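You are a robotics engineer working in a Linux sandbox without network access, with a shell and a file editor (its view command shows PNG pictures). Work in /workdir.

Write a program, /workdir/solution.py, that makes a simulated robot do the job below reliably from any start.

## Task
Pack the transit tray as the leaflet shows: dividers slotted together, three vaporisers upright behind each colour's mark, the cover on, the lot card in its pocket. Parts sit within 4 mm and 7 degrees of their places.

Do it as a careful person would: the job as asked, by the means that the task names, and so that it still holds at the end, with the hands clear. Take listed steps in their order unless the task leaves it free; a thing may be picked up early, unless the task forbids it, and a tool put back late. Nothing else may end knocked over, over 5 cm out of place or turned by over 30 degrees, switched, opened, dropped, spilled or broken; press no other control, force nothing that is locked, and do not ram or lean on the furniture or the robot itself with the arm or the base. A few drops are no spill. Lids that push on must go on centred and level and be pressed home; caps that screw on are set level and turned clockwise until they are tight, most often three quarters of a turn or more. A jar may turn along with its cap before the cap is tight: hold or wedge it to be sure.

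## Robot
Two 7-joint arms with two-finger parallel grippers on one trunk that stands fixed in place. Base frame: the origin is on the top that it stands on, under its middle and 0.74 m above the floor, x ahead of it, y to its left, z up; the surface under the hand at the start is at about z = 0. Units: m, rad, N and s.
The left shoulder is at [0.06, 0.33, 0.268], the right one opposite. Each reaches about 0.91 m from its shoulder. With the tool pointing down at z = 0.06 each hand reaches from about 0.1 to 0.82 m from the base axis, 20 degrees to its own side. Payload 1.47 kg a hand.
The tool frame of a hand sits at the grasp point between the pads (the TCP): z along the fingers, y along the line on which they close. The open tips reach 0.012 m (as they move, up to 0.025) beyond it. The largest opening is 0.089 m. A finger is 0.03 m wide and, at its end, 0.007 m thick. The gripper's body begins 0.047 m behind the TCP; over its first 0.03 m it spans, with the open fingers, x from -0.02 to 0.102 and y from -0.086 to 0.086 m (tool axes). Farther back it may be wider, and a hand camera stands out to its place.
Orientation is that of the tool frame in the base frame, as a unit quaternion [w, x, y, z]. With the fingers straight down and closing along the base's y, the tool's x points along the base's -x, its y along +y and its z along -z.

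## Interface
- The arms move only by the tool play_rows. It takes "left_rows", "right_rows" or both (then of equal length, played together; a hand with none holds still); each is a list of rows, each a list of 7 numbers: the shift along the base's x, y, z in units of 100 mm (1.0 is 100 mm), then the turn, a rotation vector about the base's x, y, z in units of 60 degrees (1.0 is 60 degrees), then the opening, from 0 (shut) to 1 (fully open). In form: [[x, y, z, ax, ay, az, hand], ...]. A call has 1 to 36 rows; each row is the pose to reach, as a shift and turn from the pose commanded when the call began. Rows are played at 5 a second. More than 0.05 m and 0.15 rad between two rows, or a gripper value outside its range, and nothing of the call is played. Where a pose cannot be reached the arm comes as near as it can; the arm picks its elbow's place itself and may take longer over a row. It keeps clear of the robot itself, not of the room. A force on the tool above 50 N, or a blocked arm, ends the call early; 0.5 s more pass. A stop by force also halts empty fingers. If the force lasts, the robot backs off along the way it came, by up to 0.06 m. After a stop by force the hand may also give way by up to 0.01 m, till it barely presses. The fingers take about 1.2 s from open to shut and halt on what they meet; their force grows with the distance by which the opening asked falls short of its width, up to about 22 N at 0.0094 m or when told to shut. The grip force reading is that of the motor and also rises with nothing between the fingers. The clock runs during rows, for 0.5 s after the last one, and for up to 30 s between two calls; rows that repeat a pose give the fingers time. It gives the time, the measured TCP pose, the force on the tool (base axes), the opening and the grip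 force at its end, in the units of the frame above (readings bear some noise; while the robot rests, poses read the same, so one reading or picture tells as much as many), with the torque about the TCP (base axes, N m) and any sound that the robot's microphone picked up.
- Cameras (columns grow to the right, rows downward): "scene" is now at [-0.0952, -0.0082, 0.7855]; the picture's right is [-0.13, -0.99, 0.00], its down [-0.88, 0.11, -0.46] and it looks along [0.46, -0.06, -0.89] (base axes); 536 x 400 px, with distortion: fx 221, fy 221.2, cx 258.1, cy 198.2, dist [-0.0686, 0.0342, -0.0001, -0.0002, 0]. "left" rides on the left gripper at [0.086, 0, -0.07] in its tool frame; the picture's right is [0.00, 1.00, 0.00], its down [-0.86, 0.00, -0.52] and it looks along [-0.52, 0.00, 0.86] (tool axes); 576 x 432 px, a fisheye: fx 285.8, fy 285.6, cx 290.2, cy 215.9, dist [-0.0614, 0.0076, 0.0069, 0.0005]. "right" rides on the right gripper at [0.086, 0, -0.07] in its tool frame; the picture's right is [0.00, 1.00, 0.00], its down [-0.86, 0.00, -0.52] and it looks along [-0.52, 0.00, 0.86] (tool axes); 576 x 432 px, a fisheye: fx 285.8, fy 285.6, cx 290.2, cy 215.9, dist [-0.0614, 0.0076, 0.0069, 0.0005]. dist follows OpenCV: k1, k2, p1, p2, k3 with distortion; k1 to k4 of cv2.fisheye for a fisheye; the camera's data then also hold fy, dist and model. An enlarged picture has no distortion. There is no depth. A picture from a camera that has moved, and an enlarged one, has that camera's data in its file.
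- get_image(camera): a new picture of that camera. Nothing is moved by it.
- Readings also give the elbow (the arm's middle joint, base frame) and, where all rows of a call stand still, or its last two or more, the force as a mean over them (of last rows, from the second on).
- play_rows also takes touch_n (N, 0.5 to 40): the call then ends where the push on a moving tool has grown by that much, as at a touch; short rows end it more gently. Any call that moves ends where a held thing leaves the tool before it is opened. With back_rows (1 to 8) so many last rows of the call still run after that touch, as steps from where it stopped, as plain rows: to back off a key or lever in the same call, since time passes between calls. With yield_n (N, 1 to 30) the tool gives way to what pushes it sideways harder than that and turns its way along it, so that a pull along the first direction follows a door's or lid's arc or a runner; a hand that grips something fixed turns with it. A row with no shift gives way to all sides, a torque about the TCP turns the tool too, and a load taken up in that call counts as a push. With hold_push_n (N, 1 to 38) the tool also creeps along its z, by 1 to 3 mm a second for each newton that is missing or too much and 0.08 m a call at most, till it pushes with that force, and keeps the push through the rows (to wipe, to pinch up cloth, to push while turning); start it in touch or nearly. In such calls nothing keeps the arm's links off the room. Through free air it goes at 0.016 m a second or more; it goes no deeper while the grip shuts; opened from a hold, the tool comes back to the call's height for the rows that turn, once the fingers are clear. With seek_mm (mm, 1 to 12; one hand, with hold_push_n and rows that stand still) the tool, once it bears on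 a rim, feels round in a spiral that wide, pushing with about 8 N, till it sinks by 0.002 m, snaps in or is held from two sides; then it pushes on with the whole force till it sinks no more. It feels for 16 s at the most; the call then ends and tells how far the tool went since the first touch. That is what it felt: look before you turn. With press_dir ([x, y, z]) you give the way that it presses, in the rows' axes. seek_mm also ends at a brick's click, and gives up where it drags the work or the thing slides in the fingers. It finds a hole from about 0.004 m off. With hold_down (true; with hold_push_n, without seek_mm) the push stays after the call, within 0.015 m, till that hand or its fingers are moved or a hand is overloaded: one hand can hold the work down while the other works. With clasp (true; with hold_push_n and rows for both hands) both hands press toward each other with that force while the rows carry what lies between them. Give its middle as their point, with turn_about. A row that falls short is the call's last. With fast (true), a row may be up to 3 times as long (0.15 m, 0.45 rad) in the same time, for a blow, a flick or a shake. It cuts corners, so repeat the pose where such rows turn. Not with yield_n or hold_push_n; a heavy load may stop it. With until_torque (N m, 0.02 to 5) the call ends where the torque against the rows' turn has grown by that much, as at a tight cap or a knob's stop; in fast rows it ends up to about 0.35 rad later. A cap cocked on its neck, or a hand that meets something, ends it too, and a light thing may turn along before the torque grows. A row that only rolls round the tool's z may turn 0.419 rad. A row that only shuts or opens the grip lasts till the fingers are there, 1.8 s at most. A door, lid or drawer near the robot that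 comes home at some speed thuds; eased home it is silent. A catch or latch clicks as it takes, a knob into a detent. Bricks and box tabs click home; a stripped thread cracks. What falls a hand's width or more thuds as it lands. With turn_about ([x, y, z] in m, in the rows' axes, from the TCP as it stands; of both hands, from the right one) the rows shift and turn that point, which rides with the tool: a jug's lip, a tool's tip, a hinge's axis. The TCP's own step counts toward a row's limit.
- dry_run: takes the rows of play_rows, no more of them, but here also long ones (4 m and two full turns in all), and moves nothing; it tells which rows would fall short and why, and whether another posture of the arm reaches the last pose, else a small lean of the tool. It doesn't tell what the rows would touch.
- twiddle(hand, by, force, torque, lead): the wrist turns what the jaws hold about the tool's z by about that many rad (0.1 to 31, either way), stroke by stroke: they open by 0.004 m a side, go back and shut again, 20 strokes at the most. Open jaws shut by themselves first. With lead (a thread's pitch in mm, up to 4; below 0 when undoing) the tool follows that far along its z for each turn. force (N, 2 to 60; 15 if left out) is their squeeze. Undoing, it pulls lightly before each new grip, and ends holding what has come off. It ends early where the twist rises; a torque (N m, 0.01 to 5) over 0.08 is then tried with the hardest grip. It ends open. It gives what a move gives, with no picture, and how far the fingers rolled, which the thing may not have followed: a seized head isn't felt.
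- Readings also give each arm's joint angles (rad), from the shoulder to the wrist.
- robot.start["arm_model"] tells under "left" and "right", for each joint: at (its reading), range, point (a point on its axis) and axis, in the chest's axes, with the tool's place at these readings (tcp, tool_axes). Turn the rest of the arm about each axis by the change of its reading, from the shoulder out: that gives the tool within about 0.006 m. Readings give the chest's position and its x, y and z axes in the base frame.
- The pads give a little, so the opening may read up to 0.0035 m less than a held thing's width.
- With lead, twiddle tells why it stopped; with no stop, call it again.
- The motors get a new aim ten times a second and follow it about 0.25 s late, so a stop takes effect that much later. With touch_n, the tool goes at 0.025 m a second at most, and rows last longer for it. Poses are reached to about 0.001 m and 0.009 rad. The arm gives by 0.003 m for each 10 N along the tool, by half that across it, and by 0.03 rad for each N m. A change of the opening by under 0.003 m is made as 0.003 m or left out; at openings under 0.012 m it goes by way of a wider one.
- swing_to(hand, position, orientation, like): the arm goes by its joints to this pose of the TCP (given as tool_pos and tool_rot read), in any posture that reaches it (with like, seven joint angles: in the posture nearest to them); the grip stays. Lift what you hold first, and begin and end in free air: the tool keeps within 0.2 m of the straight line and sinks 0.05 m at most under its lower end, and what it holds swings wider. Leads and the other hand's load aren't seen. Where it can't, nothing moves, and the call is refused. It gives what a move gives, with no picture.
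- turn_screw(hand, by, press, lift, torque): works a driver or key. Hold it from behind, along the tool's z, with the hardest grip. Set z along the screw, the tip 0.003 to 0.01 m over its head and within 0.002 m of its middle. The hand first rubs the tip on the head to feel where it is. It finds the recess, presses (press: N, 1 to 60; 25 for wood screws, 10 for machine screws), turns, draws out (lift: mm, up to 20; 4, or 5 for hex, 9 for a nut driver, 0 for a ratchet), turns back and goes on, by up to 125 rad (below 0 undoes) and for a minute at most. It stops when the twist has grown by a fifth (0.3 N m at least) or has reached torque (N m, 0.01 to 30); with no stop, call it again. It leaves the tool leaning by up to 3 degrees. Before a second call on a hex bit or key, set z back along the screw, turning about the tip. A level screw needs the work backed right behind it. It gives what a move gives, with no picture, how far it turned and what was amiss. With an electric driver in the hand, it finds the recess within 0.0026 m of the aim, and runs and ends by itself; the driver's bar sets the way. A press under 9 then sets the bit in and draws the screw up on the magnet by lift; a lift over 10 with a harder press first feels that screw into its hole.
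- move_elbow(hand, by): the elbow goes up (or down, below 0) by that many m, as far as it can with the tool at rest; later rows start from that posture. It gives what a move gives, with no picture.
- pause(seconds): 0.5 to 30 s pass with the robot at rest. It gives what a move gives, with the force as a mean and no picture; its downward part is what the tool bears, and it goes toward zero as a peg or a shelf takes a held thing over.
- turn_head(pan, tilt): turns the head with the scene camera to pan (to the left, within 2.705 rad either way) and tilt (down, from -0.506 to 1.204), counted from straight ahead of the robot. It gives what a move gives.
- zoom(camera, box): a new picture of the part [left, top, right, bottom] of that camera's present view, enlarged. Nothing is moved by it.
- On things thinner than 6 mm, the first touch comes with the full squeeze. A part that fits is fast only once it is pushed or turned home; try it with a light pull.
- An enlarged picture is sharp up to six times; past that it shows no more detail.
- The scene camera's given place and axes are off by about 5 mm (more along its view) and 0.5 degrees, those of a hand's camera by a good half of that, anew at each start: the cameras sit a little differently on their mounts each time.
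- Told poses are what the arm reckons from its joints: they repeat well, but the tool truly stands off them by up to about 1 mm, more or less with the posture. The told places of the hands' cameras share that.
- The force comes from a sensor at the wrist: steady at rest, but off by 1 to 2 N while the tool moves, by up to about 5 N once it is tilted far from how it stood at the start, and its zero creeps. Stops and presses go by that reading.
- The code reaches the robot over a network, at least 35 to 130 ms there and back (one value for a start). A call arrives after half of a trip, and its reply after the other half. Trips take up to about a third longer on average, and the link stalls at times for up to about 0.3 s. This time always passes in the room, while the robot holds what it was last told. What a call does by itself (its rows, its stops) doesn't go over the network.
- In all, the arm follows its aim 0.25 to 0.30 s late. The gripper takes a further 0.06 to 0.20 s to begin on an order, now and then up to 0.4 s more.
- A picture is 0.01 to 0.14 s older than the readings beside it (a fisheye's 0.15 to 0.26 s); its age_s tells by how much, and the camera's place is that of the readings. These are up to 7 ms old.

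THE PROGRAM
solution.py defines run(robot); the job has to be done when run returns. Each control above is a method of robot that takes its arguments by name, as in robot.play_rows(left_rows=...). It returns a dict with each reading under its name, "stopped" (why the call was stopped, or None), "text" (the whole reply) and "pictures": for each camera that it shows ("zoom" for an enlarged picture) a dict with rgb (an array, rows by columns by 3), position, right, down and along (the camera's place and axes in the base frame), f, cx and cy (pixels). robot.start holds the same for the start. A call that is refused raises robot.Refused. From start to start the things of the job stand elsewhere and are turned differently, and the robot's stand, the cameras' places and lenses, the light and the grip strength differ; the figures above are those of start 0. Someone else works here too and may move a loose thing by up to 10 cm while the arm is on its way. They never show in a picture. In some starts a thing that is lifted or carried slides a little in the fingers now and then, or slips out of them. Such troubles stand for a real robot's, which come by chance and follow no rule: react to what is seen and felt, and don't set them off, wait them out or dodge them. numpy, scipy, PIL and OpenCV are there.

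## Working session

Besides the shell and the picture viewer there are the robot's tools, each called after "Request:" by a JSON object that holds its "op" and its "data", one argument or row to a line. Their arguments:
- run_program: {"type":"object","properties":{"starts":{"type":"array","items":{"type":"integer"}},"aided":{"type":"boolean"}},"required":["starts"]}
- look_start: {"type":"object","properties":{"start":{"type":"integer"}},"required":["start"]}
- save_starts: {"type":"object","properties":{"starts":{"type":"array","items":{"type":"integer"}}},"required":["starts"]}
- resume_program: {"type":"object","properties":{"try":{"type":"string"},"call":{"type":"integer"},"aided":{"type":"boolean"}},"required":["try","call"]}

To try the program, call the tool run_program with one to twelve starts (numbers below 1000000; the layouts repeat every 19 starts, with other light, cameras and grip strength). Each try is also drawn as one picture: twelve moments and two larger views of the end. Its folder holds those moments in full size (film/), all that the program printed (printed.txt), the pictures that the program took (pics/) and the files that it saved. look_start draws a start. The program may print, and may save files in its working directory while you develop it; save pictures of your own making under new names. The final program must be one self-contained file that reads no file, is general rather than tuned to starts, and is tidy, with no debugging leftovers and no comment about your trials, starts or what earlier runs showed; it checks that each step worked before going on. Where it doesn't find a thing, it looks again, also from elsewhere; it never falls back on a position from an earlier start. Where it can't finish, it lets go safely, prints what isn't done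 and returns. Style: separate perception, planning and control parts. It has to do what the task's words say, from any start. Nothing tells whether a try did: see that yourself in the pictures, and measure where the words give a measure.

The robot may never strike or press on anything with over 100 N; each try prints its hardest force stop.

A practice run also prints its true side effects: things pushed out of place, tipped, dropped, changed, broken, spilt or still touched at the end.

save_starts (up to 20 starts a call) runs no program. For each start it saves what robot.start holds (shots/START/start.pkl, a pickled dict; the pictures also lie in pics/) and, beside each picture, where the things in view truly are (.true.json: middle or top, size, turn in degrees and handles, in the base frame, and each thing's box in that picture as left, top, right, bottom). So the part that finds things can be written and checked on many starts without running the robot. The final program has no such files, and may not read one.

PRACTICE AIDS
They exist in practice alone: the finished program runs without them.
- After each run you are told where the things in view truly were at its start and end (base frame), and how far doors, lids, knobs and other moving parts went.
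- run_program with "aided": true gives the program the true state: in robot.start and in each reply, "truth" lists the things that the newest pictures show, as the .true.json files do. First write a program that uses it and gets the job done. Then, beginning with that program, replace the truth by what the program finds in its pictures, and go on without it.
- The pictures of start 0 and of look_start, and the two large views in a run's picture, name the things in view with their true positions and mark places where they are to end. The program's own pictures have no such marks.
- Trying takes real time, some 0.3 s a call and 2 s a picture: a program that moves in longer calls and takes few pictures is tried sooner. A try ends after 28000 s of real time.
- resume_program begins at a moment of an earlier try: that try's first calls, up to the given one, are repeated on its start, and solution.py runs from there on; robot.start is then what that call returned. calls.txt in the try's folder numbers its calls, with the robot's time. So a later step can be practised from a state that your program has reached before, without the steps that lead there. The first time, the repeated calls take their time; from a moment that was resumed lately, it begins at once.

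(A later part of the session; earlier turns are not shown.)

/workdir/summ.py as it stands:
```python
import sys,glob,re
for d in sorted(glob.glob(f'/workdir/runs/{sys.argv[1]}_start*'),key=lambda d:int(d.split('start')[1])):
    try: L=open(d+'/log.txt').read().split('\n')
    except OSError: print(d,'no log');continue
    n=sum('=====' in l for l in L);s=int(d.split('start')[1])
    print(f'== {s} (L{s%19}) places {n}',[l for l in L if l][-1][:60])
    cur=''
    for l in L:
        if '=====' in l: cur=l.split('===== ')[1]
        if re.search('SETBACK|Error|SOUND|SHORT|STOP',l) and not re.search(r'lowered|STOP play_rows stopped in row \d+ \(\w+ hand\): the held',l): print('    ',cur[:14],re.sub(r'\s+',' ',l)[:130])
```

```bash
cd /workdir && python3 summ.py 036
```

```text
== 112 (L17) places 19 [ 554  992.9] end; real 1169 s
== 113 (L18) places 20 [ 608 1098.5] end; real 1309 s
     short divider [ 191 330.6] SETBACK the left arm was held up: stopped in row 5 (left hand): the held thing left the tool; the commanded pose is n
== 114 (L0) places 19 [ 562  997.6] end; real 1187 s
== 115 (L1) places 21 [ 700 1178.0] end; real 1437 s
     short divider [ 167 271.9] toe STOP at [-0.7 0.4 17.6 0.1 6.1 -0.3] F [ 0.1 -1.1 -0. ] T [-0.6 -2.2 -3. ] w 2.4
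     short divider [ 240 396.4] toe STOP at [-0.7 -0.1 18.2 0. 6.4 0. ] F [-0.1 -1. -0. ] T [-8.2 0.3 -4. ] w 2.4
     short divider [ 247 406.1] toe STOP at [-0.8 0.8 19.3 -0. 6. 0. ] F [-0.7 -0.4 1.2] T [ -4. -10. -1.] w 2.4
     short divider [ 254 415.6] toe STOP at [-0.5 0.6 19.3 0.1 6.3 -0.3] F [ 0.1 -1.5 1.6] T [-9.2 -5. -5. ] w 2.4
     short divider [ 261 425.5] toe STOP at [-0.8 0.7 18.7 -0.1 6.2 -0.3] F [ 0.2 -0.4 0.1] T [-3.8 3.3 -1. ] w 2.4
     short divider [ 268 435.2] toe STOP at [-0.3 0.8 18.9 -0.1 6.1 0. ] F [ 0.3 -1. 1.4] T [-4.7 -2. -2. ] w 2.4
     short divider [ 275 444.7] toe STOP at [-0.6 1.3 20. 0. 6. -0.1] F [-0.6 -0.7 0.7] T [ 1.6 -7.8 -1. ] w 2.4
     short divider [ 276 445.6] SETBACK it does not go in
     teal vaporiser [ 566 943.9] SETBACK the left arm was held up: stopped in row 5 (left hand): the held thing left the tool; the commanded pose is n
== 116 (L2) places 19 [ 564  992.4] end; real 1198 s
== 117 (L3) places 19 [ 570 1073.8] end; real 1308 s
== 118 (L4) places 24 [ 771 1317.9] end; real 1608 s
     long divider [ 125 197.5] SETBACK the right arm was held up: stopped in row 5 (right hand): the held thing left the tool; the commanded pose is
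     pink vaporiser [ 297 494.4] SETBACK the left arm was held up: stopped in row 5 (left hand): the held thing left the tool; the commanded pose is n
     pink vaporiser [ 336 556.1] SETBACK the right arm was held up: stopped in row 6 (right hand): the held thing left the tool; the commanded pose is
     pink vaporiser [ 375 618.7] SETBACK the left arm was held up: stopped in row 5 (left hand): the held thing left the tool; the commanded pose is n
     pink vaporiser [ 437 725.8] SOUND ['heard: thud']
     pink vaporiser [ 437 725.8] SETBACK the left arm was held up: stopped in row 4 (left hand): the held thing left the tool; the commanded pose is n
== 120 (L6) places 22 [ 677 1205.2] end; real 1451 s
     short divider [ 220 377.2] SETBACK the right arm was held up: stopped in row 5 (right hand): the held thing left the tool; the commanded pose is
     orange vaporis [ 399 700.9] SETBACK the right arm was held up: stopped in row 7 (right hand): the held thing left the tool; the commanded pose is
     teal vaporiser [ 544 966.9] SETBACK the right arm was held up: stopped in row 5 (right hand): the held thing left the tool; the commanded pose is
== 127 (L13) places 22 [ 761 1400.6] end; real 1648 s
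     short divider [ 211 371.5] SETBACK the right arm was held up: stopped in row 5 (right hand): the held thing left the tool; the commanded pose is
     short divider [ 248 437.7] SETBACK it is not where it was
     pink vaporiser [ 449 794.8] SETBACK the right arm was held up: stopped in row 5 (right hand): the held thing left the tool; the commanded pose is
== 128 (L14) places 23 [ 724 1289.6] end; real 1544 s
     white vaporise [ 399 719.0] SETBACK the right arm was held up: stopped in row 5 (right hand): the held thing left the tool; the commanded pose is
     teal vaporiser [ 481 861.7] SETBACK the right arm was held up: stopped in row 5 (right hand): the held thing left the tool; the commanded pose is
     lot card [ 618 1119.7] SETBACK the right arm was held up: stopped in row 5 (right hand): the held thing left the tool; the commanded pose i
     lot card [ 658 1180.5] SETBACK the right arm was held up: stopped in row 4 (right hand): the held thing left the tool; the commanded pose i
== 129 (L15) places 20 [ 602 1082.9] end; real 1299 s
     lot card [ 536 970.5] SETBACK the right arm was held up: stopped in row 5 (right hand): the held thing left the tool; the commanded pose is
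== 131 (L17) places 19 [ 549 1035.0] end; real 1194 s
```

```bash
cd /workdir && sed -n 1,135p runs/036_start115/log.txt | cut -c1-200
```

```text
[  29   38.3] survey 8 tray [ 230.  -45. -100.] l(335,-68) l(359,-69) s(383,-70) s(407,-70) s(431,-71) l(455,-72) c(245,-315) p(313,175) p(407,273) p(85,122) o(142,169) o(437,100) o(205,99) w(306,117)
[  53   78.7] calibrate left 4 mount [-1.1  0.2  3.3 -0.3 -0.1 -0. ] tray [ 228.9  -46.  -101.2] q 0.76
[  79  118.6] calibrate right 4 mount [ 1.3  2.1  2.9  0.1 -0.2  0.1] tray [ 228.9  -46.5 -101. ] q 0.81
[  79  118.6] marks ['pink', 'orange', 'white', 'teal'] 0.9987794
[  79  118.6] ===== long divider
[  84  128.2] route right 0.0 cost 0.0 w 2.6 grasp [335.  -67.9  88. ] tilt 0 
[  87  131.2] examine  long divider [331.9 -69.8 -90. ] moved [-3.1 -1.8  2. ] q 0.88
[  90  139.8] gripped 2.4 24.4 [-0.1  0.2  0. ]
[  94  144.2] sight hold [-0.3  0.1  0.  -0.   0.   0. ] q 0.81 tray [ 0.1 -0.3  0. ] q 0.84
[  98  150.5] sight hold [-0.  0.  0. -0.  0. -0.] q 0.81 tray [ 0.1  0.4 -0.1] q 0.73
[ 101  155.5]   toe  at [-1.6  0.  33.4 -0.1  4.1 -0. ] F [ 0.3 -0.1 -0. ] T [ 2.4  3.5 -0. ] w 2.4
[ 102  156.9]   slid  at [ 0.5  0.2 34.   0.   4.2 -0.1] F [-0.7  0.1  0.2] T [-1.4 -3.3 -1. ] w 2.4
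[ 103  159.4]   heel  at [ 1.1  0.1 26.9 -0.2 -0.  -0.2] F [-1.2 -0.2 -0.1] T [ 1.6  7.4 -2. ] w 2.4
[ 104  162.2]   lowered  at [-0.4  0.2  0.  -0.1 -0.2 -0.1] F [ 1.6 -0.7  6.3] T [-2.2 -9.6  3. ] w 2.4
[ 109  175.4] pressed True -0.0 [ 0.  -0.4  1. ]
[ 112  178.0] confirm [ 0.8 -0.1 -0.1] q 0.92
[ 112  178.0] ===== long divider
[ 117  183.9] route right 0.0 cost 0.1 w 2.6 grasp [359.  -68.7  88. ] tilt 0 
[ 120  186.4] examine  long divider [355.8 -69.8 -89.9] moved [-3.2 -1.1  2.1] q 0.88
[ 123  195.4] gripped 2.4 24.8 [ 0.1 -0.1  0.6]
[ 127  200.9] sight hold [ 0.3  0.1  0.  -0.   0.   0. ] q 0.98 tray [ 0. -0. -0.] q 0.79
[ 131  207.1] sight hold [ 0. -0.  0.  0.  0.  0.] q 0.95 tray [ 0.4  0.2 -0.1] q 0.80
[ 134  212.1]   toe  at [-1.5  0.5 34.   0.2  4.2 -0.2] F [-0.1 -0.2  0.1] T [ 3.5 -2.4 -0. ] w 2.4
[ 135  213.4]   slid  at [ 0.5  0.2 34.   0.2  4.3 -0.2] F [-0.6  0.4  0.1] T [-4.1  0.2  1. ] w 2.4
[ 136  216.0]   heel  at [ 1.4  0.3 27.9  0.1  0.1  0. ] F [-2.3  0.1  0.3] T [-1.6  7.8  4. ] w 2.4
[ 137  218.8]   lowered STOP at [-0.2  0.2  0.8  0.2  0.   0. ] F [1.3 0.2 1.2] T [-2.3 11.8  1. ] w 2.4
[ 142  231.3] pressed True -0.0 [-0.1 -0.2  1.4]
[ 145  234.0] confirm [ 0.8 -0.   0. ] q 0.89
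[ 145  234.0] ===== short divider
[ 150  241.8] route right 0.0 cost 0.1 w 2.6 grasp [383.  -69.6 -92. ] tilt 0 
[ 153  244.3] examine  short divider [379.8 -69.8 -89.9] moved [-3.2 -0.2  2.1] q 0.98
[ 156  252.7] gripped 2.4 24.7 [ 0.3 -0.3  0. ]
[ 160  259.5] sight hold [ 0.1 -0.1 -0.   0.   0.   0. ] q 0.98 tray [ 0.4 -0.3  0.2] q 0.86
[ 164  265.2] sight hold [ 0.1  0.  -0.   0.   0.   0. ] q 0.98 tray [0.1 0.  0. ] q 0.93
[ 167  271.9]   toe STOP at [-0.7  0.4 17.6  0.1  6.1 -0.3] F [ 0.1 -1.1 -0. ] T [-0.6 -2.2 -3. ] w 2.4
[ 171  275.1] sight hold [ 0.  0. -0.  0.  0. -0.] q 1.00 tray [ 0.1 -0.2  0. ] q 0.94
[ 174  281.8]   toe  at [-1.3  0.3 15.3  0.   6.  -0. ] F [ 1.  -1.3  3.9] T [ -3.8 -17.   -5. ] w 2.4
[ 175  283.2]   slid  at [-0.1 -0.2 13.8 -0.   6.6  0.1] F [-2.6 -0.3  0.5] T [ 2.  10.6 -1. ] w 2.4
[ 176  285.7]   heel  at [ 1.2  0.3  9.6 -0.   0.4 -0.1] F [-1.5 -0.1  0. ] T [ 0.2  9.2 -0. ] w 2.4
[ 177  288.1]   lowered  at [-0.3  0.2  1.1 -0.   0.3 -0.1] F [-0.   0.1  0.1] T [-0.6  2.9 -0. ] w 2.4
[ 182  300.2] pressed True -0.1 [ 0.  -0.5  1.1]
[ 185  302.9] confirm [ 1.6 -0.2 -0.4] q 0.99
[ 185  302.9] ===== short divider
[ 190  308.9] route right 0.0 cost 0.1 w 2.6 grasp [407.  -70.4 -92. ] tilt 0 
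[ 193  311.4] examine  short divider [403.5 -69.9 -89.9] moved [-3.5  0.5  2.1] q 0.98
[ 196  319.9] gripped 2.4 24.8 [-0.2  0.1  0.3]
[ 200  326.6] sight hold [ 0.  -0.1 -0.   0.   0.   0. ] q 0.91 tray [-0.3  1.4 -0.2] q 0.84
[ 204  332.4] sight hold [ 0.2  0.  -0.   0.   0.   0.2] q 0.95 tray [0.4 0.2 0. ] q 0.87
[ 207  339.1]   toe  at [-1.4  0.2 13.8  0.1  6.4  0.1] F [-0.1 -0.   0.2] T [-0.4 -3.1 -0. ] w 2.4
[ 208  340.5]   slid  at [ 0.3 -0.1 14.1 -0.   6.5  0.3] F [-3.7 -0.4  2. ] T [-0.5 13.1 -1. ] w 2.4
[ 209  343.1]   heel  at [ 2.   0.2  8.6  0.2  0.1 -0.1] F [ 0.3 -0.6 -0.1] T [-1.6  2.8 -2. ] w 2.4
[ 210  345.4]   lowered  at [ 0.6  0.2  0.4  0.2  0.1 -0.1] F [ 0.2 -0.2  0.1] T [-1.4  1.8  0. ] w 2.4
[ 215  357.4] pressed True -0.0 [ 0.  -0.6  1.4]
[ 218  360.0] confirm [ 2.3  0.4 -0.5] q 1.00
[ 218  360.0] ===== short divider
[ 223  366.1] route right 0.0 cost 0.1 w 2.6 grasp [431.  -71.3 -92. ] tilt 0 
[ 226  368.6] examine  short divider [427.4 -70.1 -89.9] moved [-3.6  1.1  2.1] q 0.96
[ 229  377.1] gripped 2.4 25.0 [-0.1  0.1  0.2]
[ 233  383.8] sight hold [ 0.  -0.1 -0.   0.   0.   0. ] q 0.82 tray [-0.9  1.2 -0.8] q 0.87
[ 237  389.6] sight hold [ 0.  -0.  -0.   0.   0.   0.1] q 0.87 tray [-0.2 -0.   0. ] q 0.94
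[ 240  396.4]   toe STOP at [-0.7 -0.1 18.2  0.   6.4  0. ] F [-0.1 -1.  -0. ] T [-8.2  0.3 -4. ] w 2.4
[ 244  399.5] sight hold [-0.  0. -0.  0.  0.  0.] q 0.94 tray [-0. -0.  0.] q 0.93
[ 247  406.1]   toe STOP at [-0.8  0.8 19.3 -0.   6.   0. ] F [-0.7 -0.4  1.2] T [ -4. -10.  -1.] w 2.4
[ 251  409.2] sight hold [-0. -0. -0.  0.  0.  0.] q 0.94 tray [ 0.2 -0.2  0.1] q 0.92
[ 254  415.6]   toe STOP at [-0.5  0.6 19.3  0.1  6.3 -0.3] F [ 0.1 -1.5  1.6] T [-9.2 -5.  -5. ] w 2.4
[ 258  418.8] sight hold [-0.1 -0.  -0.   0.   0.   0. ] q 0.94 tray [-0.2  0.2 -0.1] q 0.95
[ 261  425.5]   toe STOP at [-0.8  0.7 18.7 -0.1  6.2 -0.3] F [ 0.2 -0.4  0.1] T [-3.8  3.3 -1. ] w 2.4
[ 265  428.6] sight hold [-0.  0. -0.  0.  0.  0.] q 0.94 tray [-0.2 -0.1  0. ] q 0.92
[ 268  435.2]   toe STOP at [-0.3  0.8 18.9 -0.1  6.1  0. ] F [ 0.3 -1.   1.4] T [-4.7 -2.  -2. ] w 2.4
[ 272  438.4] sight hold [-0. -0. -0.  0.  0.  0.] q 0.94 tray [ 0.   0.3 -0. ] q 0.89
[ 275  444.7]   toe STOP at [-0.6  1.3 20.   0.   6.  -0.1] F [-0.6 -0.7  0.7] T [ 1.6 -7.8 -1. ] w 2.4
[ 276  445.6] SETBACK it does not go in
[ 312  494.9] survey 8 tray [ 231.5  -47.1 -101.8] s(427,-70) l(451,-70) c(242,-315) p(310,176) p(403,274) p(84,122) o(140,170) o(433,102) o(202,101) w(392,28) w(304,119) w(232,182) t(256,276) t(433,1
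[ 312  494.9] ===== short divider
[ 316  512.4] route left 0.0 cost 0.1 w 2.6 grasp [427.4 -70.1 -89.9] tilt 0 
[ 319  515.5] examine  short divider [428.  -69.5 -89.9] moved [0.6 0.6 0. ] q 0.91
[ 322  523.9] gripped 2.4 24.7 [-0.2  0.7 -0.2]
[ 326  531.5] sight hold [ 0.3  0.1 -0.  -0.   0.  -0.1] q 0.66 tray [-0.2  0.1 -0.3] q 0.69
[ 330  537.3] sight hold [ 0.4  0.1 -0.  -0.   0.  -0.1] q 0.68 tray [ 0.1  0.5 -0.1] q 0.71
[ 333  544.0]   toe  at [-1.   0.7 13.1  0.1  6.1 -0.1] F [ 0.7 -0.3 -0.3] T [10.9  6.4 -1. ] w 2.4
[ 334  545.4]   slid  at [ 0.2  0.4 13.6  0.1  6.5  0. ] F [-1.9 -0.6 -0.3] T [10.7 16.6 -1. ] w 2.4
[ 335  548.0]   heel  at [ 1.9  0.1  8.6  0.2  0.  -0.2] F [-1.5  1.3 -0.6] T [20.4  9.5 -6. ] w 2.4
[ 336  550.3]   lowered  at [ 0.7  0.3 -0.3 -0.  -0.1 -0.2] F [-0.2  0.3 -0.1] T [13.9  2.  -5. ] w 2.4
[ 341  563.0] pressed True 0.2 [-0.3  1.2  1.2]
[ 344  565.6] confirm [-1.2 -0.  -0.4] q 0.86
[ 344  565.6] ===== pink vaporiser
[ 349  574.1] route left 0.0 cost 0.0 w 10.6 grasp [310.  176.2 -95.8] tilt 0 
[ 352  576.8] examine pink vaporiser [309.5 175.2  83.1] moved [-0.5 -1.  -1.2] q 0.98
[ 355  582.7] gripped 10.8 28.1 [-0.1  0.4 -0.1]
[ 359  587.9] sight hold [-0.2  0.   0.   0.1  0.  -0. ] q 0.88 tray [ 0.4 -1.9 -0.2] q 0.84
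[ 361  598.6]   lowered STOP at [-0.1 -0.5  0.6 -0.2 -0.2 -0.2] F [ 0.4 -0.   0.3] T [ 3.9  0.9 -1. ] w 10.8
[ 365  602.1] confirm [-0.6  0.  -0.6] q 0.97
[ 365  602.1] ===== pink vaporiser
[ 370  609.5] route left 0.0 cost 0.1 w 10.6 grasp [403.3 273.8 -95.8] tilt 0 
[ 373  612.0] examine pink vaporiser [402.4 273.   89. ] moved [-0.9 -0.8  4.8] q 0.97
[ 376  618.0] gripped 10.8 27.0 [ 0.   0.5 -0.2]
[ 380  624.0] sight hold [ 0.1 -0.4  0.  -0.1  0.   0. ] q 0.88 tray [ 0.2  0.1 -0. ] q 0.82
[ 382  634.3]   lowered  at [-0.7 -0.6  0.4  0.1  0.   0.1] F [1.1 0.9 4.1] T [11.8 -2.5 -1. ] w 10.8
[ 386  638.4] confirm [ 0.2  0.2 -0.4] q 0.97
[ 386  638.4] ===== pink vaporiser
[ 391  647.2] route left 0.0 cost 1.3 w 10.6 grasp [ 83.8 122.5  48.1] tilt 0 
[ 394  649.7] examine pink vaporiser [ 82.7 120.5  51. ] moved [-1.  -2.   2.9] q 0.93
[ 397  655.4] gripped 10.8 27.4 [ 0.1  0.5 -0.5]
[ 401  660.6] sight hold [-0.4  0.1  0.1  0.  -0.  -0. ] q 0.95 tray [-0.3  0.2 -0.1] q 0.71
[ 403  671.0]   lowered  at [-0.1 -0.7  0.3 -0.1 -0.1 -0.2] F [1.5 0.7 4.4] T [13.  -3.3 -0. ] w 10.8
[ 407  675.0] confirm [-0.1  0.5 -0.3] q 0.93
[ 407  675.0] ===== orange vaporiser
[ 412  685.0] route left 0.0 cost 0.0 w 10.6 grasp [433.3 102.1 -60.2] tilt 0 
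[ 415  687.5] examine orange vaporiser [432.8 102.  -61.1] moved [-0.5 -0.1 -1. ] q 0.98
[ 418  693.4] gripped 10.8 28.2 [-0.2  0.3 -0.1]
[ 422  699.0] sight hold [-0.2  0.2  0.   0.   0.   0. ] q 0.92 tray [ 0.3 -0.   0. ] q 0.78
[ 424  709.5]   lowered STOP at [-0.3  0.3  0.7 -0.   0.2 -0.2] F [-0.4 -0.2  0.6] T [-4.1  0.1  0. ] w 10.8
[ 428  713.1] confirm [-0.8  0.2 -0.6] q 0.98
[ 428  713.1] ===== orange vaporiser
[ 433  719.7] route left 0.0 cost 0.4 w 10.6 grasp [202.5 100.8 -72.2] tilt 0 
[ 436  722.1] examine orange vaporiser [202.2  99.7 -71.5] moved [-0.3 -1.1  0.7] q 0.90
[ 439  727.9] gripped 10.8 28.2 [ 0.4  0.3 -0.2]
[ 443  733.2] sight hold [ 0.2  0.2 -0.  -0.  -0.  -0. ] q 0.94 tray [-0.1  0.   0. ] q 0.84
[ 445  743.7]   lowered STOP at [ 0.2  0.3  0.9 -0.  -0.   0.1] F [-0.6 -0.   0.3] T [-2.4 -7.7 -0. ] w 10.8
[ 449  747.1] confirm [-0.4  0.1 -0.3] q 0.98
[ 449  747.1] ===== orange vaporiser
[ 454  753.0] route left 0.0 cost 1.0 w 10.6 grasp [140.6 163.9 -84.2] tilt 14 
[ 457  755.5] examine orange vaporiser [139.7 168.9 -87.3] moved [-0.3 -1.1 -3.1] q 0.94
[ 460  761.2] gripped 10.8 28.2 [ 0.3  0.2 -0.1]
[ 464  766.6] sight hold [ 0.8  0.4 -2.9  0.1 -0.7  0.2] q 0.80 tray [ 0.4  0.1 -0. ] q 0.88
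[ 466  777.5]   lowered STOP at [0.4 0.7 0.2 0.1 0.1 0.2] F [-0.5 -0.   0.4] T [-5.3  0.9  1. ] w 10.3
[ 470  781.1] confirm [-0.   0.5 -0.4] q 0.98
[ 470  781.1] ===== white vaporiser
[ 475  788.3] route left 0.0 cost 0.0 w 10.6 grasp [392.5  27.5 -84.2] tilt 0 
[ 478  790.7] examine white vaporiser [391.6  27.4 -77.3] moved [-0.9 -0.1  6.9] q 0.92
[ 481  796.6] gripped 10.8 28.4 [-0.2  0.  -0.5]
[ 485  802.0] sight hold [ 0.1  0.1  0.1 -0.1 -0.1 -0. ] q 0.93 tray [-0.7  0.   0. ] q 0.72
[ 487  812.4]   lowered  at [ 0.2 -0.3  0.2 -0.1  0.1  0.1] F [-0.9 -0.7  3.5] T [-13.2   4.2   0. ] w 10.8
[ 491  816.2] confirm [ 0.2 -0.3 -0.2] q 0.95
[ 491  816.2] ===== white vaporiser
```

```bash
cd /workdir && ls && wc -l src/*.py && cat src/f_job.py
```

```text
build.sh
cardsight.pkl
cases.pkl
core.py
dev.py
e1.py
e2.py
e3.py
e4.py
e40.py
e41.py
e42.py
e43.py
e44.py
e45.py
e5.py
e6.py
e7.py
e8.py
ed.py
explore1.py
final.py
find.pkl
fitlib.py
h1.py
h10.py
h2.py
h3.py
h4.py
h5.py
h6.py
h7.py
h8.py
h9.py
h_lim.py
k1.py
k2.py
last.sh
lib0.py
m1.py
m2.py
m3.py
m4.py
m5.py
m6.py
m7.py
m8.py
mk2.py
mkcases.py
mont.py
pics
resume.py
rl.sh
runs
shots
showlog.py
solution.py
src
start0
summ.py
t1.py
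t10.py
t11.py
t12.py
t13.py
t14.py
t15.py
t16.py
t17.py
t18.py
t19.py
t2.py
t20.py
t21.py
t22.py
t23.py
t24.py
t25.py
t26.py
t27.py
t28.py
t29.py
t3.py
t30.py
t31.py
t32.py
t33.py
t34.py
t35.py
t36.py
t37.py
t38.py
t39.py
t4.py
t40.py
t41.py
t42.py
t43.py
t44.py
t45.py
t46.py
t47.py
t48.py
t49.py
t5.py
t50.py
t6.py
t7.py
t8.py
t9.py
traypar.pkl
truth.py
v
   134 src/a_head.py
   272 src/b_shapes.py
   490 src/c_see.py
   182 src/c_stray.py
   387 src/d_plan.py
   239 src/d_rescue.py
   171 src/e_arm.py
   565 src/f_job.py
   135 src/z_dev.py
  2575 total
# =============================================================================
# Control: the job
# =============================================================================

SURVEY = {"right": ((400, -420), (270, -420), (250, -160), (400, -160)),
          "left": ((400, 60), (250, 60), (270, 280), (400, 280))}
SURVEY_Z = 340.0
ELSEWHERE = ((0, 0, 0.0), (0, 0, 0.0), (25, 45, 0.35), (-10, -45, -0.35))    # x, y and yaw of later surveys
PARKED = {"left": shift(260, 680, 360) @ POINT_DOWN, "right": shift(260, -680, 360) @ POINT_DOWN}
ATTEMPTS = 8                    # for each part
TOUCH = {LONG.name: 10.0, SHORT.name: 10.0, VAPORISER.name: 6.0, COVER.name: 10.0, CARD.name: 3.0}
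SEATED = {LONG.name: 8.0, SHORT.name: 6.0, VAPORISER.name: 12.0, COVER.name: 9.0, CARD.name: 2.5}
PRESS = {LONG.name: 8.0, SHORT.name: 10.0, COVER.name: 25.0}
SEEN = {LONG.name: 0.42, SHORT.name: 0.55, VAPORISER.name: 0.6, COVER.name: 0.33, CARD.name: 0.6}
SLIDE, TOE = 1.4, 4.0
DITHER = ((0, 0), (0, 0), (0.8, 0.5), (-0.8, -0.5), (0.8, -0.8), (-0.8, 0.8))

Load = namedtuple("Load", "arm grasp rest")     # rest: the pose in which the part can be set down again


class Packer:
    def __init__(self, robot):
        self.arms = {side: Arm(robot, side) for side in ("left", "right")}
        self.refused = robot.Refused
        self.scene = Scene()
        self.busy = None
        self.load = None

    def note(self, *words):
        pass

    # ---- Taking turns and looking round

    def use(self, side):
        """The arm of that side, with the other one out of its way."""
        for other in self.arms.values():
            if other.side != side and distance(other.aim, PARKED[other.side]) > 20:
                other.retreat(SURVEY_Z)
                if not other.travel(PARKED[other.side]):
                    raise Setback(f"the {other.side} arm can't get out of the way")
        self.busy = side
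        return self.arms[side]

    def survey(self, attempt):
        """Looks over the bench with both hand cameras and lists what stands where."""
        views, (dx, dy, yaw) = [], ELSEWHERE[attempt % len(ELSEWHERE)]
        for side in sorted(SURVEY, key=lambda side: side != self.busy):
            arm, spots = self.use(side), SURVEY[side]
            arm.retreat(SURVEY_Z)
            arm.grip(FULL_OPENING)
            poses = [on_table(x + dx, y + dy, yaw, SURVEY_Z) @ POINT_DOWN for x, y in spots]
            views += [arm.look() for pose in poses if arm.travel(pose)]
        plan, scene = Plan(views), self.scene
        scene.tray = find_tray(plan, scene.tray, bool(scene.packed(COVER)))
        rack, slots = find_plates(views, plan, len(scene.packed(LONG, SHORT)), scene.tray, scene.rack)
        if not scene.places:
            scene.furnish(rack)
        parts = [Part(RACK_ORDER[k], slot(rack, k), slot=k) for k in slots]
        cover = Part(COVER, spot_cover(plan)[1])
        if not scene.packed(COVER) and separation(cover.blocks(), [TRAY_BLOCK.at(scene.tray)]) > -10.0:
            parts.append(cover)
        for colour in COLOURS:
            missing = 3 - sum(place.colour == colour for place in scene.packed())
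            fits = find_vaporisers(views, plan, colour, scene.tray, missing) if missing else []
            parts += [Part(VAPORISER, fit.pose, colour) for fit in fits]
        scene.loose = [part for part in parts if not scene.doubts(part.pose)]
        self.note("survey", views)
        for place in scene.lacking():
            self.seek(views, place)

    def look_round(self, arm, quarters, points):
        """Enlarged views of some points, one for each quarter turn that the arm can reach."""
        arm.grip(FULL_OPENING)
        return [arm.look(points) for choices in quarters if any(arm.travel(pose) for pose in choices)]

    def seek(self, views, place):
        """Looks for the part of a place wherever it may have fallen, and measures it from close by."""
        scene, kind = self.scene, place.kind
        setting = scene.setting(kind, place.colour)
        guesses = spot_strays(views, kind, place.colour, setting, scene.tray)
        guesses.insert(0 if place.tried else len(guesses), scene.tray @ place.seat)
        for guess in sorted(guesses, key=scene.doubts)[:4]:
            centre = moved(guess, painted_points(kind).mean(0))
            spot = on_table(*centre[:2], np.pi / 4, max(0.0, centre[2] - 50.0))
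            rounds = {arm: viewpoints(arm.plain, spot, setting.known, scene.boards) for arm in self.arms.values()}
            arm = max(rounds, key=lambda arm: (arm.calibrated, len(rounds[arm]), -abs(arm.plain.polar(spot)[0] - 450)))
            points = np.vstack([b.at(guess).lattice() for b in bulk(kind, 20.0)])
            close = self.look_round(self.use(arm.side), rounds[arm], points)
            fit = locate(close, kind, place.colour, guess, setting) if len(close) > 1 else Fit(guess, 0.0)
            self.note("seek", close, kind, place.colour, guess, fit, setting)
            if fit.quality > 0.4:
                scene.loose.append(Part(kind, at_rest(kind, fit.pose), place.colour, stray=True))
                return
            scene.doubted.append(guess)

    def calibrate(self, arm, known=None):
        """Finds how a hand camera sits, from views of the tray; returns those views."""
        scene = self.scene
        clutter = scene.blocks(margin=2.0)
        views = self.look_round(arm, viewpoints(arm.plain, scene.tray, scene.blocks(), scene.boards),
                                TRAY_BLOCK.at(scene.tray).lattice())
        if len(views) < (3 if known is None else 1):
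            return []
        poses = [fit_standing(view, TRAY, scene.tray, clutter, 16.0, lift=12.0).pose for view in views]
        mount, fit = fit_mount(views, poses, TRAY, clutter, known)
        self.note("calibrate", arm, mount, views, fit)
        if fit.quality < 0.45:
            return []
        scene.tray, arm.mount, arm.calibrated = fit.pose, mount, True
        for view in views:
            view.camera = view.tool @ mount
        return views

    def read_tray(self):
        """Calibrates both cameras on the empty tray and reads its colour marks."""
        scene = self.scene
        first, second = sorted(self.arms, key=lambda s: abs(self.arms[s].plain.polar(scene.tray)[0] - 400))
        views = self.calibrate(self.use(first))
        views += self.calibrate(self.use(second), scene.tray if views else None)
        if not views:
            raise Setback("it was not seen clearly")
        facing = min(views, key=lambda view: moved(inverse(scene.tray), view.eye)[1])
        marks, clearness = read_marks(facing, scene.tray)
        self.note("marks", marks, clearness)
        if clearness < 0.3:
            raise Setback("the colour marks can't be read")
        scene.places = packing_list(marks)

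    # ---- Picking up what stands

    def fees(self, pose):
        """What it costs to use each arm, in each of the postures that suit a pose."""
        fees = {}
        for side, arm in self.arms.items():
            fees[arm.plain] = 0.5 * (side != self.busy) + 6.0 * (not arm.calibrated)
            if arm.plain.polar(pose)[0] < 280.0:
                fees[arm.rolled_over] = fees[arm.plain] + 0.8
        return fees

    def options(self, parts, place):
        """The ways to take one of some standing parts to a place, the cheapest first."""
        fees = self.fees(self.scene.tray @ place.seat)
        return sorted((route for part in parts for route in routes(fees, self.scene, part, place)),
                      key=lambda route: route.cost)

    def approach(self, parts, place):
        """Brings a hand over one of some parts, in a posture from which it can take it to its place."""
        scene = self.scene
        for route in self.options(parts, place)[:12]:
            arm, grasp = self.use(route.model.side), route.grasp
            way_out = [route.part.pose @ grasp.pose, lifted(route.part.pose, grasp)]
            if arm.travel(lookout(route.part, grasp), route.model) and arm.reaches(
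                    way_out + way_down(scene.tray, route)):
                self.note("route", route)
                return arm, route
            self.note("refused", route)
        scene.doubted += [part.pose for part in parts]
        raise Setback("no arm can take it to its place" if parts else "it can't be found")

    def examine(self, arm, part):
        """Measures the pose of the part under the hand."""
        kind = part.kind
        view = arm.look(np.vstack([b.lattice() for b in part.blocks(12.0)]))
        swing = (0.4, 0.1) if kind is VAPORISER else (0.1, 0.025)
        fit = fit_standing(view, kind.shape, part.pose, self.scene.blocks(but=part), 11.0, *swing)
        self.note("examine", view, part, fit)
        if fit.quality < 0.55 or kind is VAPORISER and (fit.quality < 0.65 or tint([view], fit.pose) != part.colour):
            self.scene.doubted.append(part.pose)
            raise Setback("it is not where it was")
        return fit.pose

    def pick(self, parts, place):
        """Grips one of some standing parts for a place and lifts it; returns its route."""
        for _ in range(3):
            arm, route = self.approach(parts, place)
            part, grasp, expected = route.part, route.grasp, route.part.pose
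            if abs(arm.opening - approach_opening(grasp.width)) > 1.0:
                arm.grip(approach_opening(grasp.width))
            part.pose, parts = self.examine(arm, part), [part]
            if abs(wrap(heading(part.pose) - heading(expected))) < 0.25:
                break
        tool, kind = part.pose @ grasp.pose, part.kind
        depth = kind.height - kind.grip_z
        arm.move(shift(z=max(depth + 12.0, 125.0 - kind.grip_z)) @ tool)
        self.scene.doubted.append(part.pose)        # till the grip proves it right
        if arm.lower(lambda z: shift(z=z) @ tool, arm.aim[2, 3] - tool[2, 3], 0.0, (depth,), 4.0) > 2.0:
            raise Setback("the fingers met something above it")
        arm.close_on(grasp.width)
        self.scene.doubted.pop()
        self.note("gripped", arm.width, arm.reading("grasp_force"), arm.reading("force"))
        self.scene.loose.remove(part)
        if part.slot is not None:
            self.scene.rack = part.pose @ inverse(slot(np.eye(4), part.slot))
        self.load = Load(arm, grasp, part.pose)
        arm.move(lifted(part.pose, grasp))
        return route

    # ---- Picking up what has fallen

    def first_in_reach(self, options, poses):
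        """Brings a hand to the first of the poses(option) of an option whose others it can reach from there."""
        for option in options[:10]:
            arm, (above, *others) = self.use(option.model.side), poses(option)
            if arm.travel(above, option.model) and arm.reaches(others, True):
                return arm, option
        raise Setback("no arm can get at it where it lies")

    def set_aside(self, part, place):
        """Moves a standing vaporiser to a spare place on the bench."""
        route = self.pick([part], place)
        arm, grasp, _ = self.load
        part.pose = self.scene.tray @ route.release
        self.load = Load(arm, grasp, part.pose)
        self.put_back()
        part.pose = self.examine(arm, part)
        self.scene.loose.append(part)

    def push_clear(self, options):
        """Pushes a fallen part away from the things that leave the fingers no room."""
        arm, push = self.first_in_reach(options, lambda push: way_in(push.tool) + [shift(*push.way) @ push.tool])
        self.note("push", push.model.side, push.cost, push.tool[:3, 3], push.tool[:3, 2], push.way)
        arm.grip(0.0)
        arm.move(way_in(push.tool)[1], True, 8.0)
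        if arm.lower(lambda z: push.tool @ shift(z=-z), 45.0, 0.0, (16.0, 8.0, 0.0), 2.5) < 3.0:
            start = shift(z=0.5 * bool(arm.reply["stopped"])) @ arm.aim
            arm.follow([shift(*push.way * t) @ start for t in np.linspace(0.0, 1.0, 30)], 5.0)
        self.note("pushed", arm.pose[:3, 3], bool(arm.reply["stopped"]), arm.reading("force"))
        arm.move(shift(*-0.04 * push.way) @ arm.aim, True)
        arm.move(arm.aim @ shift(z=-45.0), True)

    def take_up(self, part, options):
        """Grips a fallen part in the first of some ways that is in reach, and lifts it."""
        arm, lift = self.first_in_reach(options, lambda lift: way_in(lift.tool))
        grasp, (above, poised, tool) = lift.grasp, way_in(lift.tool)
        self.note("lift", lift, tool)
        self.scene.fumbled.append(tool)
        arm.grip(lift.gape + SLACK)
        arm.move(poised, True, 8.0)
        arm.take(tool, grasp.width, lift.gape - grasp.width)
        self.note("gripped", arm.width, arm.reading("grasp_force"), arm.reading("force"))
        self.scene.loose.remove(part)
        self.load = Load(arm, grasp, part.pose)
        if arm.lower(lambda z: shift(z=-z) @ tool, 0.0, -40.0, (), 12.0) > -35.0:
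            raise Setback("it does not come free")
        arm.rise(above[2, 3] + 30.0)
        arm.retreat(PASS_Z)

    def present(self, giver, taker, part, ends):
        """Holds the part out and brings the other hand up to it; returns their exchange."""
        held = self.load.grasp
        for exchange in exchanges(giver.plain, taker.plain, part.kind, held, ends)[:6]:
            tool = exchange.pose @ exchange.grasp.pose
            self.use(giver.side)
            self.note("exchange", exchange, held)
            if giver.swing(exchange.pose @ held.pose, giver.plain):
                if taker.swing(tool @ shift(z=-150.0), taker.plain) and taker.reaches([tool], True):
                    return exchange
            if giver.width < held.width - 1.5:
                raise Setback("it has slipped from the fingers")
        raise Setback("the hands can't meet")

    def pass_on(self, part, ends):
        """Lets the other hand measure the held part and take it, if it sits as was thought."""
        giver, held, rest = self.load
        taker, = (arm for arm in self.arms.values() if arm is not giver)
        _, pose, grasp = self.present(giver, taker, part, ends)
        back, in_the_way, views = taker.aim, hand_at(giver.pose, held.width), []
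        taker.grip(FULL_OPENING)
        for spot in sidelong(pose @ grasp.pose):
            if clearance(spot, FULL_OPENING, in_the_way) > 10.0 and taker.reaches([spot], True):
                taker.move(spot, True)
                views.append(taker.look(np.vstack([b.at(pose).lattice() for b in bulk(part.kind, 12.0)])))
                views[-1].hand += in_the_way
        fit = locate(views, part.kind, part.colour, pose, Setting([], []), True) if len(views) > 1 else Fit(pose, 0.0)
        self.note("seek", views, part.kind, part.colour, pose, fit, Setting([], []))
        if fit.quality < 0.45:
            taker.move(back, True)
            raise Setback("it does not sit in the fingers as it should")
        held = held._replace(pose=inverse(fit.pose) @ giver.pose)
        self.load = Load(giver, held, rest @ self.load.grasp.pose @ inverse(held.pose))
        tool = fit.pose @ grasp.pose
        if np.linalg.norm(rotation_between(pose, fit.pose)) > 0.35 or not side_by_side(held, grasp):
            taker.move(back, True)
            return
        taker.grip(grasp.width + SLACK)
        taker.move(tool @ shift(z=-45.0), True)
        taker.take(tool, grasp.width)
        self.note("gripped", taker.width, taker.reading("force"), giver.reading("force"))
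        giver.grip(held.width + SLACK)
        self.load = Load(taker, grasp, set_down(taker.plain, part, grasp))
        giver.move(giver.aim @ shift(z=-90.0), True)

    def rescue(self, part, options, ends):
        """Takes up a fallen part and passes it on till a hand holds it by its top; returns its route."""
        self.take_up(part, options)
        for _ in range(5):
            arm, grasp, _ = self.load
            for route in ready(arm.side, grasp, ends):
                above, *others = way_down(self.scene.tray, route)
                if route.cost < ends[0].cost + 2 * PASS_COST and self.use(arm.side).travel(
                        above, route.model) and arm.reaches(others):
                    return route
            self.pass_on(part, ends)
        raise Setback("no hand gets hold of its top")

    def ends(self, part, place):
        """The ways to put a part in when a hand holds it by its top, the cheapest first."""
        fees = self.fees(self.scene.tray @ place.seat)
        ends = [end for grasp in grasps(part.kind)[:2] for end in endings(fees, self.scene, part, place, grasp)]
        if not ends:
            raise Setback("no arm can take it to its place")
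        return sorted(ends, key=lambda end: end.cost)

    def make_room(self, part, ends, present):
        """Sets aside a vaporiser that keeps the hand from a fallen part, or else pushes that part elsewhere."""
        scene, fees = self.scene, self.fees(part.pose)
        blocker = hindrance(fees, scene, part, ends, present)
        spare = blocker and spare_place(scene, blocker, part)
        if spare and self.options([blocker], spare):
            self.note("aside", blocker.pose[:3, 3], (scene.tray @ spare.seat)[:3, 3])
            self.set_aside(blocker, spare)
            return True
        shoves = pushes(fees, scene, part, ends)
        if cheapest(shoves) < present:
            self.push_clear(shoves)
            raise Setback("it lay too close to other things to be gripped")
        return False

    def recover(self, part, place, urgent):
        """Gets hold of a fallen part, making room round it if it can't wait; returns its route, or None."""
        ends = self.ends(part, place)
        for _ in range(5):
            grips = lifts(self.fees(part.pose), self.scene, part, ends)
            self.note("stray", place, len(grips), cheapest(grips))
            if cheapest(grips) > EASY and not urgent:
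                return None
            if cheapest(grips) <= EASY or not self.make_room(part, ends, cheapest(grips)):
                return self.rescue(part, grips, ends)
        raise Setback("there is no room round it")

    def fetch(self):
        """Gets hold of a part that is due, a fallen one if there is room round it; returns place and route."""
        scene = self.scene
        ready_place = next((place for place in scene.due() if self.options(scene.candidates(place), place)), None)
        for place, part in itertools.product(scene.due(), scene.loose):
            route = part.stray and place.takes(part) and self.recover(part, place, not ready_place)
            if route:
                return place, route
        place = ready_place or scene.due()[0]
        return place, self.pick(scene.candidates(place), place)

    # ---- Putting in

    def sight(self, arm, kind, hold, bumped=False):
        """Measures, in one picture, the held part and the tray under it; returns the hold."""
        scene = self.scene
        held = [b.at(arm.pose @ hold) for b in bulk(kind)]
        view = arm.look(np.vstack([b.lattice() for b in held + [TRAY_BLOCK.at(scene.tray)]]), 300)
        part = fit_held(view, kind, hold, bumped)
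        shape, clutter = scene.landmarks(kind, view.tool @ part.pose)
        tray = fit_standing(view, shape, scene.tray, clutter, 4.0, 0.03, 0.015)
        if tray.quality < 0.6 and kind is not COVER:
            wider = fit_standing(view, shape, scene.tray, clutter, 14.0)
            tray = wider if wider.quality > tray.quality + 0.04 else tray
        self.note("sight", view, kind, hold, part, tray, clutter, shape)
        if part.quality < 0.3:
            raise Setback("it does not sit in the fingers as it should")
        if tray.quality < (0.3 if kind is COVER else 0.4):
            raise Setback("the tray is not where it was")
        if kind is not COVER or distance(tray.pose, scene.tray) > 2.5:
            scene.tray = tray.pose
        return part.pose

    def lead_in(self, arm, place, goal, hold):
        """Leads a divider into its grooves, one end first; returns its height over the goal, or None."""
        kind, level = place.kind, GROOVE_TOP - place.release[2, 3]
        tilt = SLANT[kind.name]

        def tool(slide, share, z):
            return goal @ slanted(kind, level, slide, tilt * share, TOE - z) @ inverse(hold)

        touchdown = RIM - GROOVE_TOP + TOE
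        start = place.guides[0] - level + TOE + 5.0
        arm.move(tool(-SLIDE, 1.0, start))
        z = arm.lower(lambda z: tool(-SLIDE, 1.0, z), start, 0.0, (start - 5.0, touchdown, 1.0), 8.0)
        self.note("toe", bool(arm.reply["stopped"]), arm, goal, hold)
        if z > TOE - 1.0:
            return None
        z = z + 1.0 if arm.reply["stopped"] else 0.0
        arm.follow([tool(slide, 1.0, z) for slide in np.linspace(-SLIDE, SLIDE, 4)])
        self.note("slid", False, arm, goal, hold)
        stopped = arm.follow([tool(SLIDE + 0.4 * t, 1.0 - t, z) for t in np.linspace(0.1, 1.0, 10)], 9.0)
        self.note("heel", bool(stopped), arm, goal, hold)
        return None if stopped else level - TOE + z

    def insert(self, place, route):
        """Lowers the held part into its place, and tries anew where it catches."""
        arm, scene, kind = self.load.arm, self.scene, place.kind
        divider = kind in (LONG, SHORT)
        arm.move(lifted(scene.tray @ route.release, route.grasp))
        place.tried = True
        hold = self.sight(arm, kind, inverse(route.grasp.pose))
        height = CARRY_Z - route.release[2, 3]
        poised = height if kind in (VAPORISER, CARD) else place.guides[0] + 12.0
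        overshoot = 0.0 if kind in (SHORT, CARD) else 2.5
        for attempt, (dx, dy) in enumerate(DITHER):
            def line(z):
                return scene.tray @ route.release @ shift(dx, dy, z) @ inverse(hold)

            arm.move(line(height))
            if attempt or divider:
                if height > poised and arm.lower(line, height, poised, (), TOUCH[kind.name]) > poised + 2:
                    raise Setback("something is in its way")
                height, hold = poised, self.sight(arm, kind, hold, attempt > 0)
                arm.move(line(height))
            if divider:
                height = self.lead_in(arm, place, line(0.0) @ hold, hold)
                dx += SLIDE
            if height is not None:
                left = arm.lower(line, height, -overshoot, place.guides[divider:] + (0.0,), TOUCH[kind.name])
                self.note("lowered", bool(arm.reply["stopped"]), arm, line(0.0) @ hold, hold)
                if left < SEATED[kind.name]:
                    return
                if left > place.guides[0] + 7.0:
                    raise Setback("something is in its way")
            height = poised
            arm.rise(line(height)[2, 3])
        raise Setback("it does not go in")

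    def let_go(self, way):
        """Opens the fingers a little and draws them off the part in a direction."""
        (arm, grasp, _), self.load = self.load, None
        arm.grip(grasp.width + 6.0)
        arm.move(shift(*way * max(50.0, CLEAR_Z - arm.aim[2, 3])) @ arm.aim, True)

    def put_back(self):
        """Sets the held part down where it was taken from, or else where the hand is."""
        arm, grasp, rest = self.load
        tool = rest @ grasp.pose
        self.use(arm.side).travel(shift(z=CARRY_Z) @ tool, arm.model)
        below = shift(z=tool[2, 3] - arm.aim[2, 3]) @ arm.aim
        arm.lower(lambda z: shift(z=z) @ below, arm.aim[2, 3] - tool[2, 3], -2.0, (14.0, 0.0), 4.0)
        self.let_go(-below[:3, 2])

    def press(self, arm, pose, force):
        """Presses down with shut fingers, whose tips should come to rest at a pose."""
        tool = pose @ shift(z=FINGERTIP) @ POINT_DOWN
        arm.grip(0.0)
        arm.move(shift(z=arm.aim[2, 3] - tool[2, 3]) @ tool)
        start = arm.aim[2, 3] - tool[2, 3]
        left = arm.lower(lambda z: shift(z=z) @ tool, start, -1.5 - 0.3 * force, (12.0, 6.0, 0.0, -6.0), force)
        self.note("pressed", bool(arm.reply["stopped"]), left, arm.reading("force"))
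        arm.rise(tool[2, 3] + start)
        return left

    def right_card(self, arm):
        """Tips the leaning card upright with the side of the shut fingers and presses it home."""
        def fingers(edge, z):
            return self.scene.tray @ shift(edge + 16.0, 0, z + FINGERTIP) @ POINT_DOWN

        top = FLOOR + CARD.height
        arm.grip(0.0)
        if not arm.travel(fingers(POCKET_X + 22.0, 135.0), arm.model):
            raise Setback("the card is out of reach")
        self.note("card", arm.look(block((90, 125), 40, (0, 70)).at(self.scene.tray).lattice()), [])
        arm.lower(lambda z: fingers(POCKET_X + 22.0, z), 135.0, top + 3.0, (), 4.0)
        arm.follow([fingers(edge, top + 3.0) for edge in np.linspace(POCKET_X + 21, POCKET_X + 2.5, 14)], 4.0)
        self.note("tipped", bool(arm.reply["stopped"]), arm.reading("force"))
        arm.rise(top + 25.0 + FINGERTIP)
        self.press(arm, self.scene.tray @ shift(POCKET_X + 12.0, 0, top), 5.0)
        arm.rise(CLEAR_Z)

    def press_home(self, arm, place):
        top = self.scene.tray @ place.seat @ shift(z=place.kind.height)
        if abs(wrap(heading(top) - heading(arm.aim))) > np.pi / 2:
            top = top @ turn(z=np.pi)
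        if self.press(arm, top, PRESS[place.kind.name]) > 3.5:
            raise Setback("it does not sit right down")

    def seen_in_place(self, arm, place):
        scene = self.scene
        seat = scene.tray @ place.seat
        view = arm.look(np.vstack([b.at(seat).lattice() for b in bulk(place.kind, 10.0)]))
        clutter = scene.blocks(but=place, margin=1.0) + [b.at(scene.tray) for b in TRAY.solids]
        fit = fit_standing(view, place.kind.shape, seat, clutter, 4.0, 0.03, 0.03)
        self.note("confirm", view, place, fit, clutter)
        return fit.quality > SEEN[place.kind.name]

    def finish(self, arm, place):
        """Brings home a part that has been let go, and checks by a picture that it is there."""
        for _ in range(3 if place.kind is CARD else 1):
            if place.kind is CARD:
                self.right_card(arm)
            elif place.kind is not VAPORISER:
                self.press_home(arm, place)
            if self.seen_in_place(arm, place):
                return
        raise Setback("it is not seen in its place")

    def adopt(self, part, place):
        """Presses home a part that has been found in its place."""
        if place.kind.name in PRESS:
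            arm, _ = self.first_in_reach(self.ends(part, place), lambda end: way_down(self.scene.tray, end))
            self.press_home(arm, place)
        self.scene.loose.remove(part)

    def transfer(self):
        """Fills the next place."""
        scene = self.scene
        self.note("start", scene.due()[0])
        for place, part in itertools.product(scene.due(), scene.loose):
            if place.holds(scene.tray, part):
                self.adopt(part, place)
                break
        else:
            place, route = self.fetch()
            arm = self.load.arm
            self.insert(place, route)
            self.let_go((scene.tray @ route.release)[:3, 2])
            self.finish(arm, place)
        place.filled = True
        scene.doubted, scene.fumbled = [], []

    # ---- The job, step by step

    def free_hands(self):
        """Puts back what is held and lifts the hands over the things."""
        if self.load and self.load.arm.width > self.load.grasp.width - 1.0:
            self.put_back()
        self.load = None
        for arm in self.arms.values():
            arm.retreat(SURVEY_Z)

    def persist(self, what, step, surveyed=True):
        """Carries out a step; after a setback it looks the bench over and tries again."""
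        for attempt in range(ATTEMPTS):
            try:
                if not surveyed:
                    self.free_hands()
                    self.survey(attempt)
                step()
                return True
            except (Setback, self.refused) as setback:
                print(f"{what}: {setback}")
                self.note("SETBACK", str(setback))
                surveyed = False
        return False

    def fill(self):
        while self.scene.unfilled() and self.persist(self.scene.due()[0], self.transfer):
            pass

    def work(self):
        if self.persist("tray", self.read_tray, surveyed=False):
            self.fill()
        try:
            self.free_hands()
        except (Setback, self.refused) as setback:
            print(setback)
        if self.scene.unfilled() or not self.scene.places:
            print("not done:", ", ".join(map(str, self.scene.unfilled())) or "nothing is packed")


def run(robot):
    Packer(robot).work()
```

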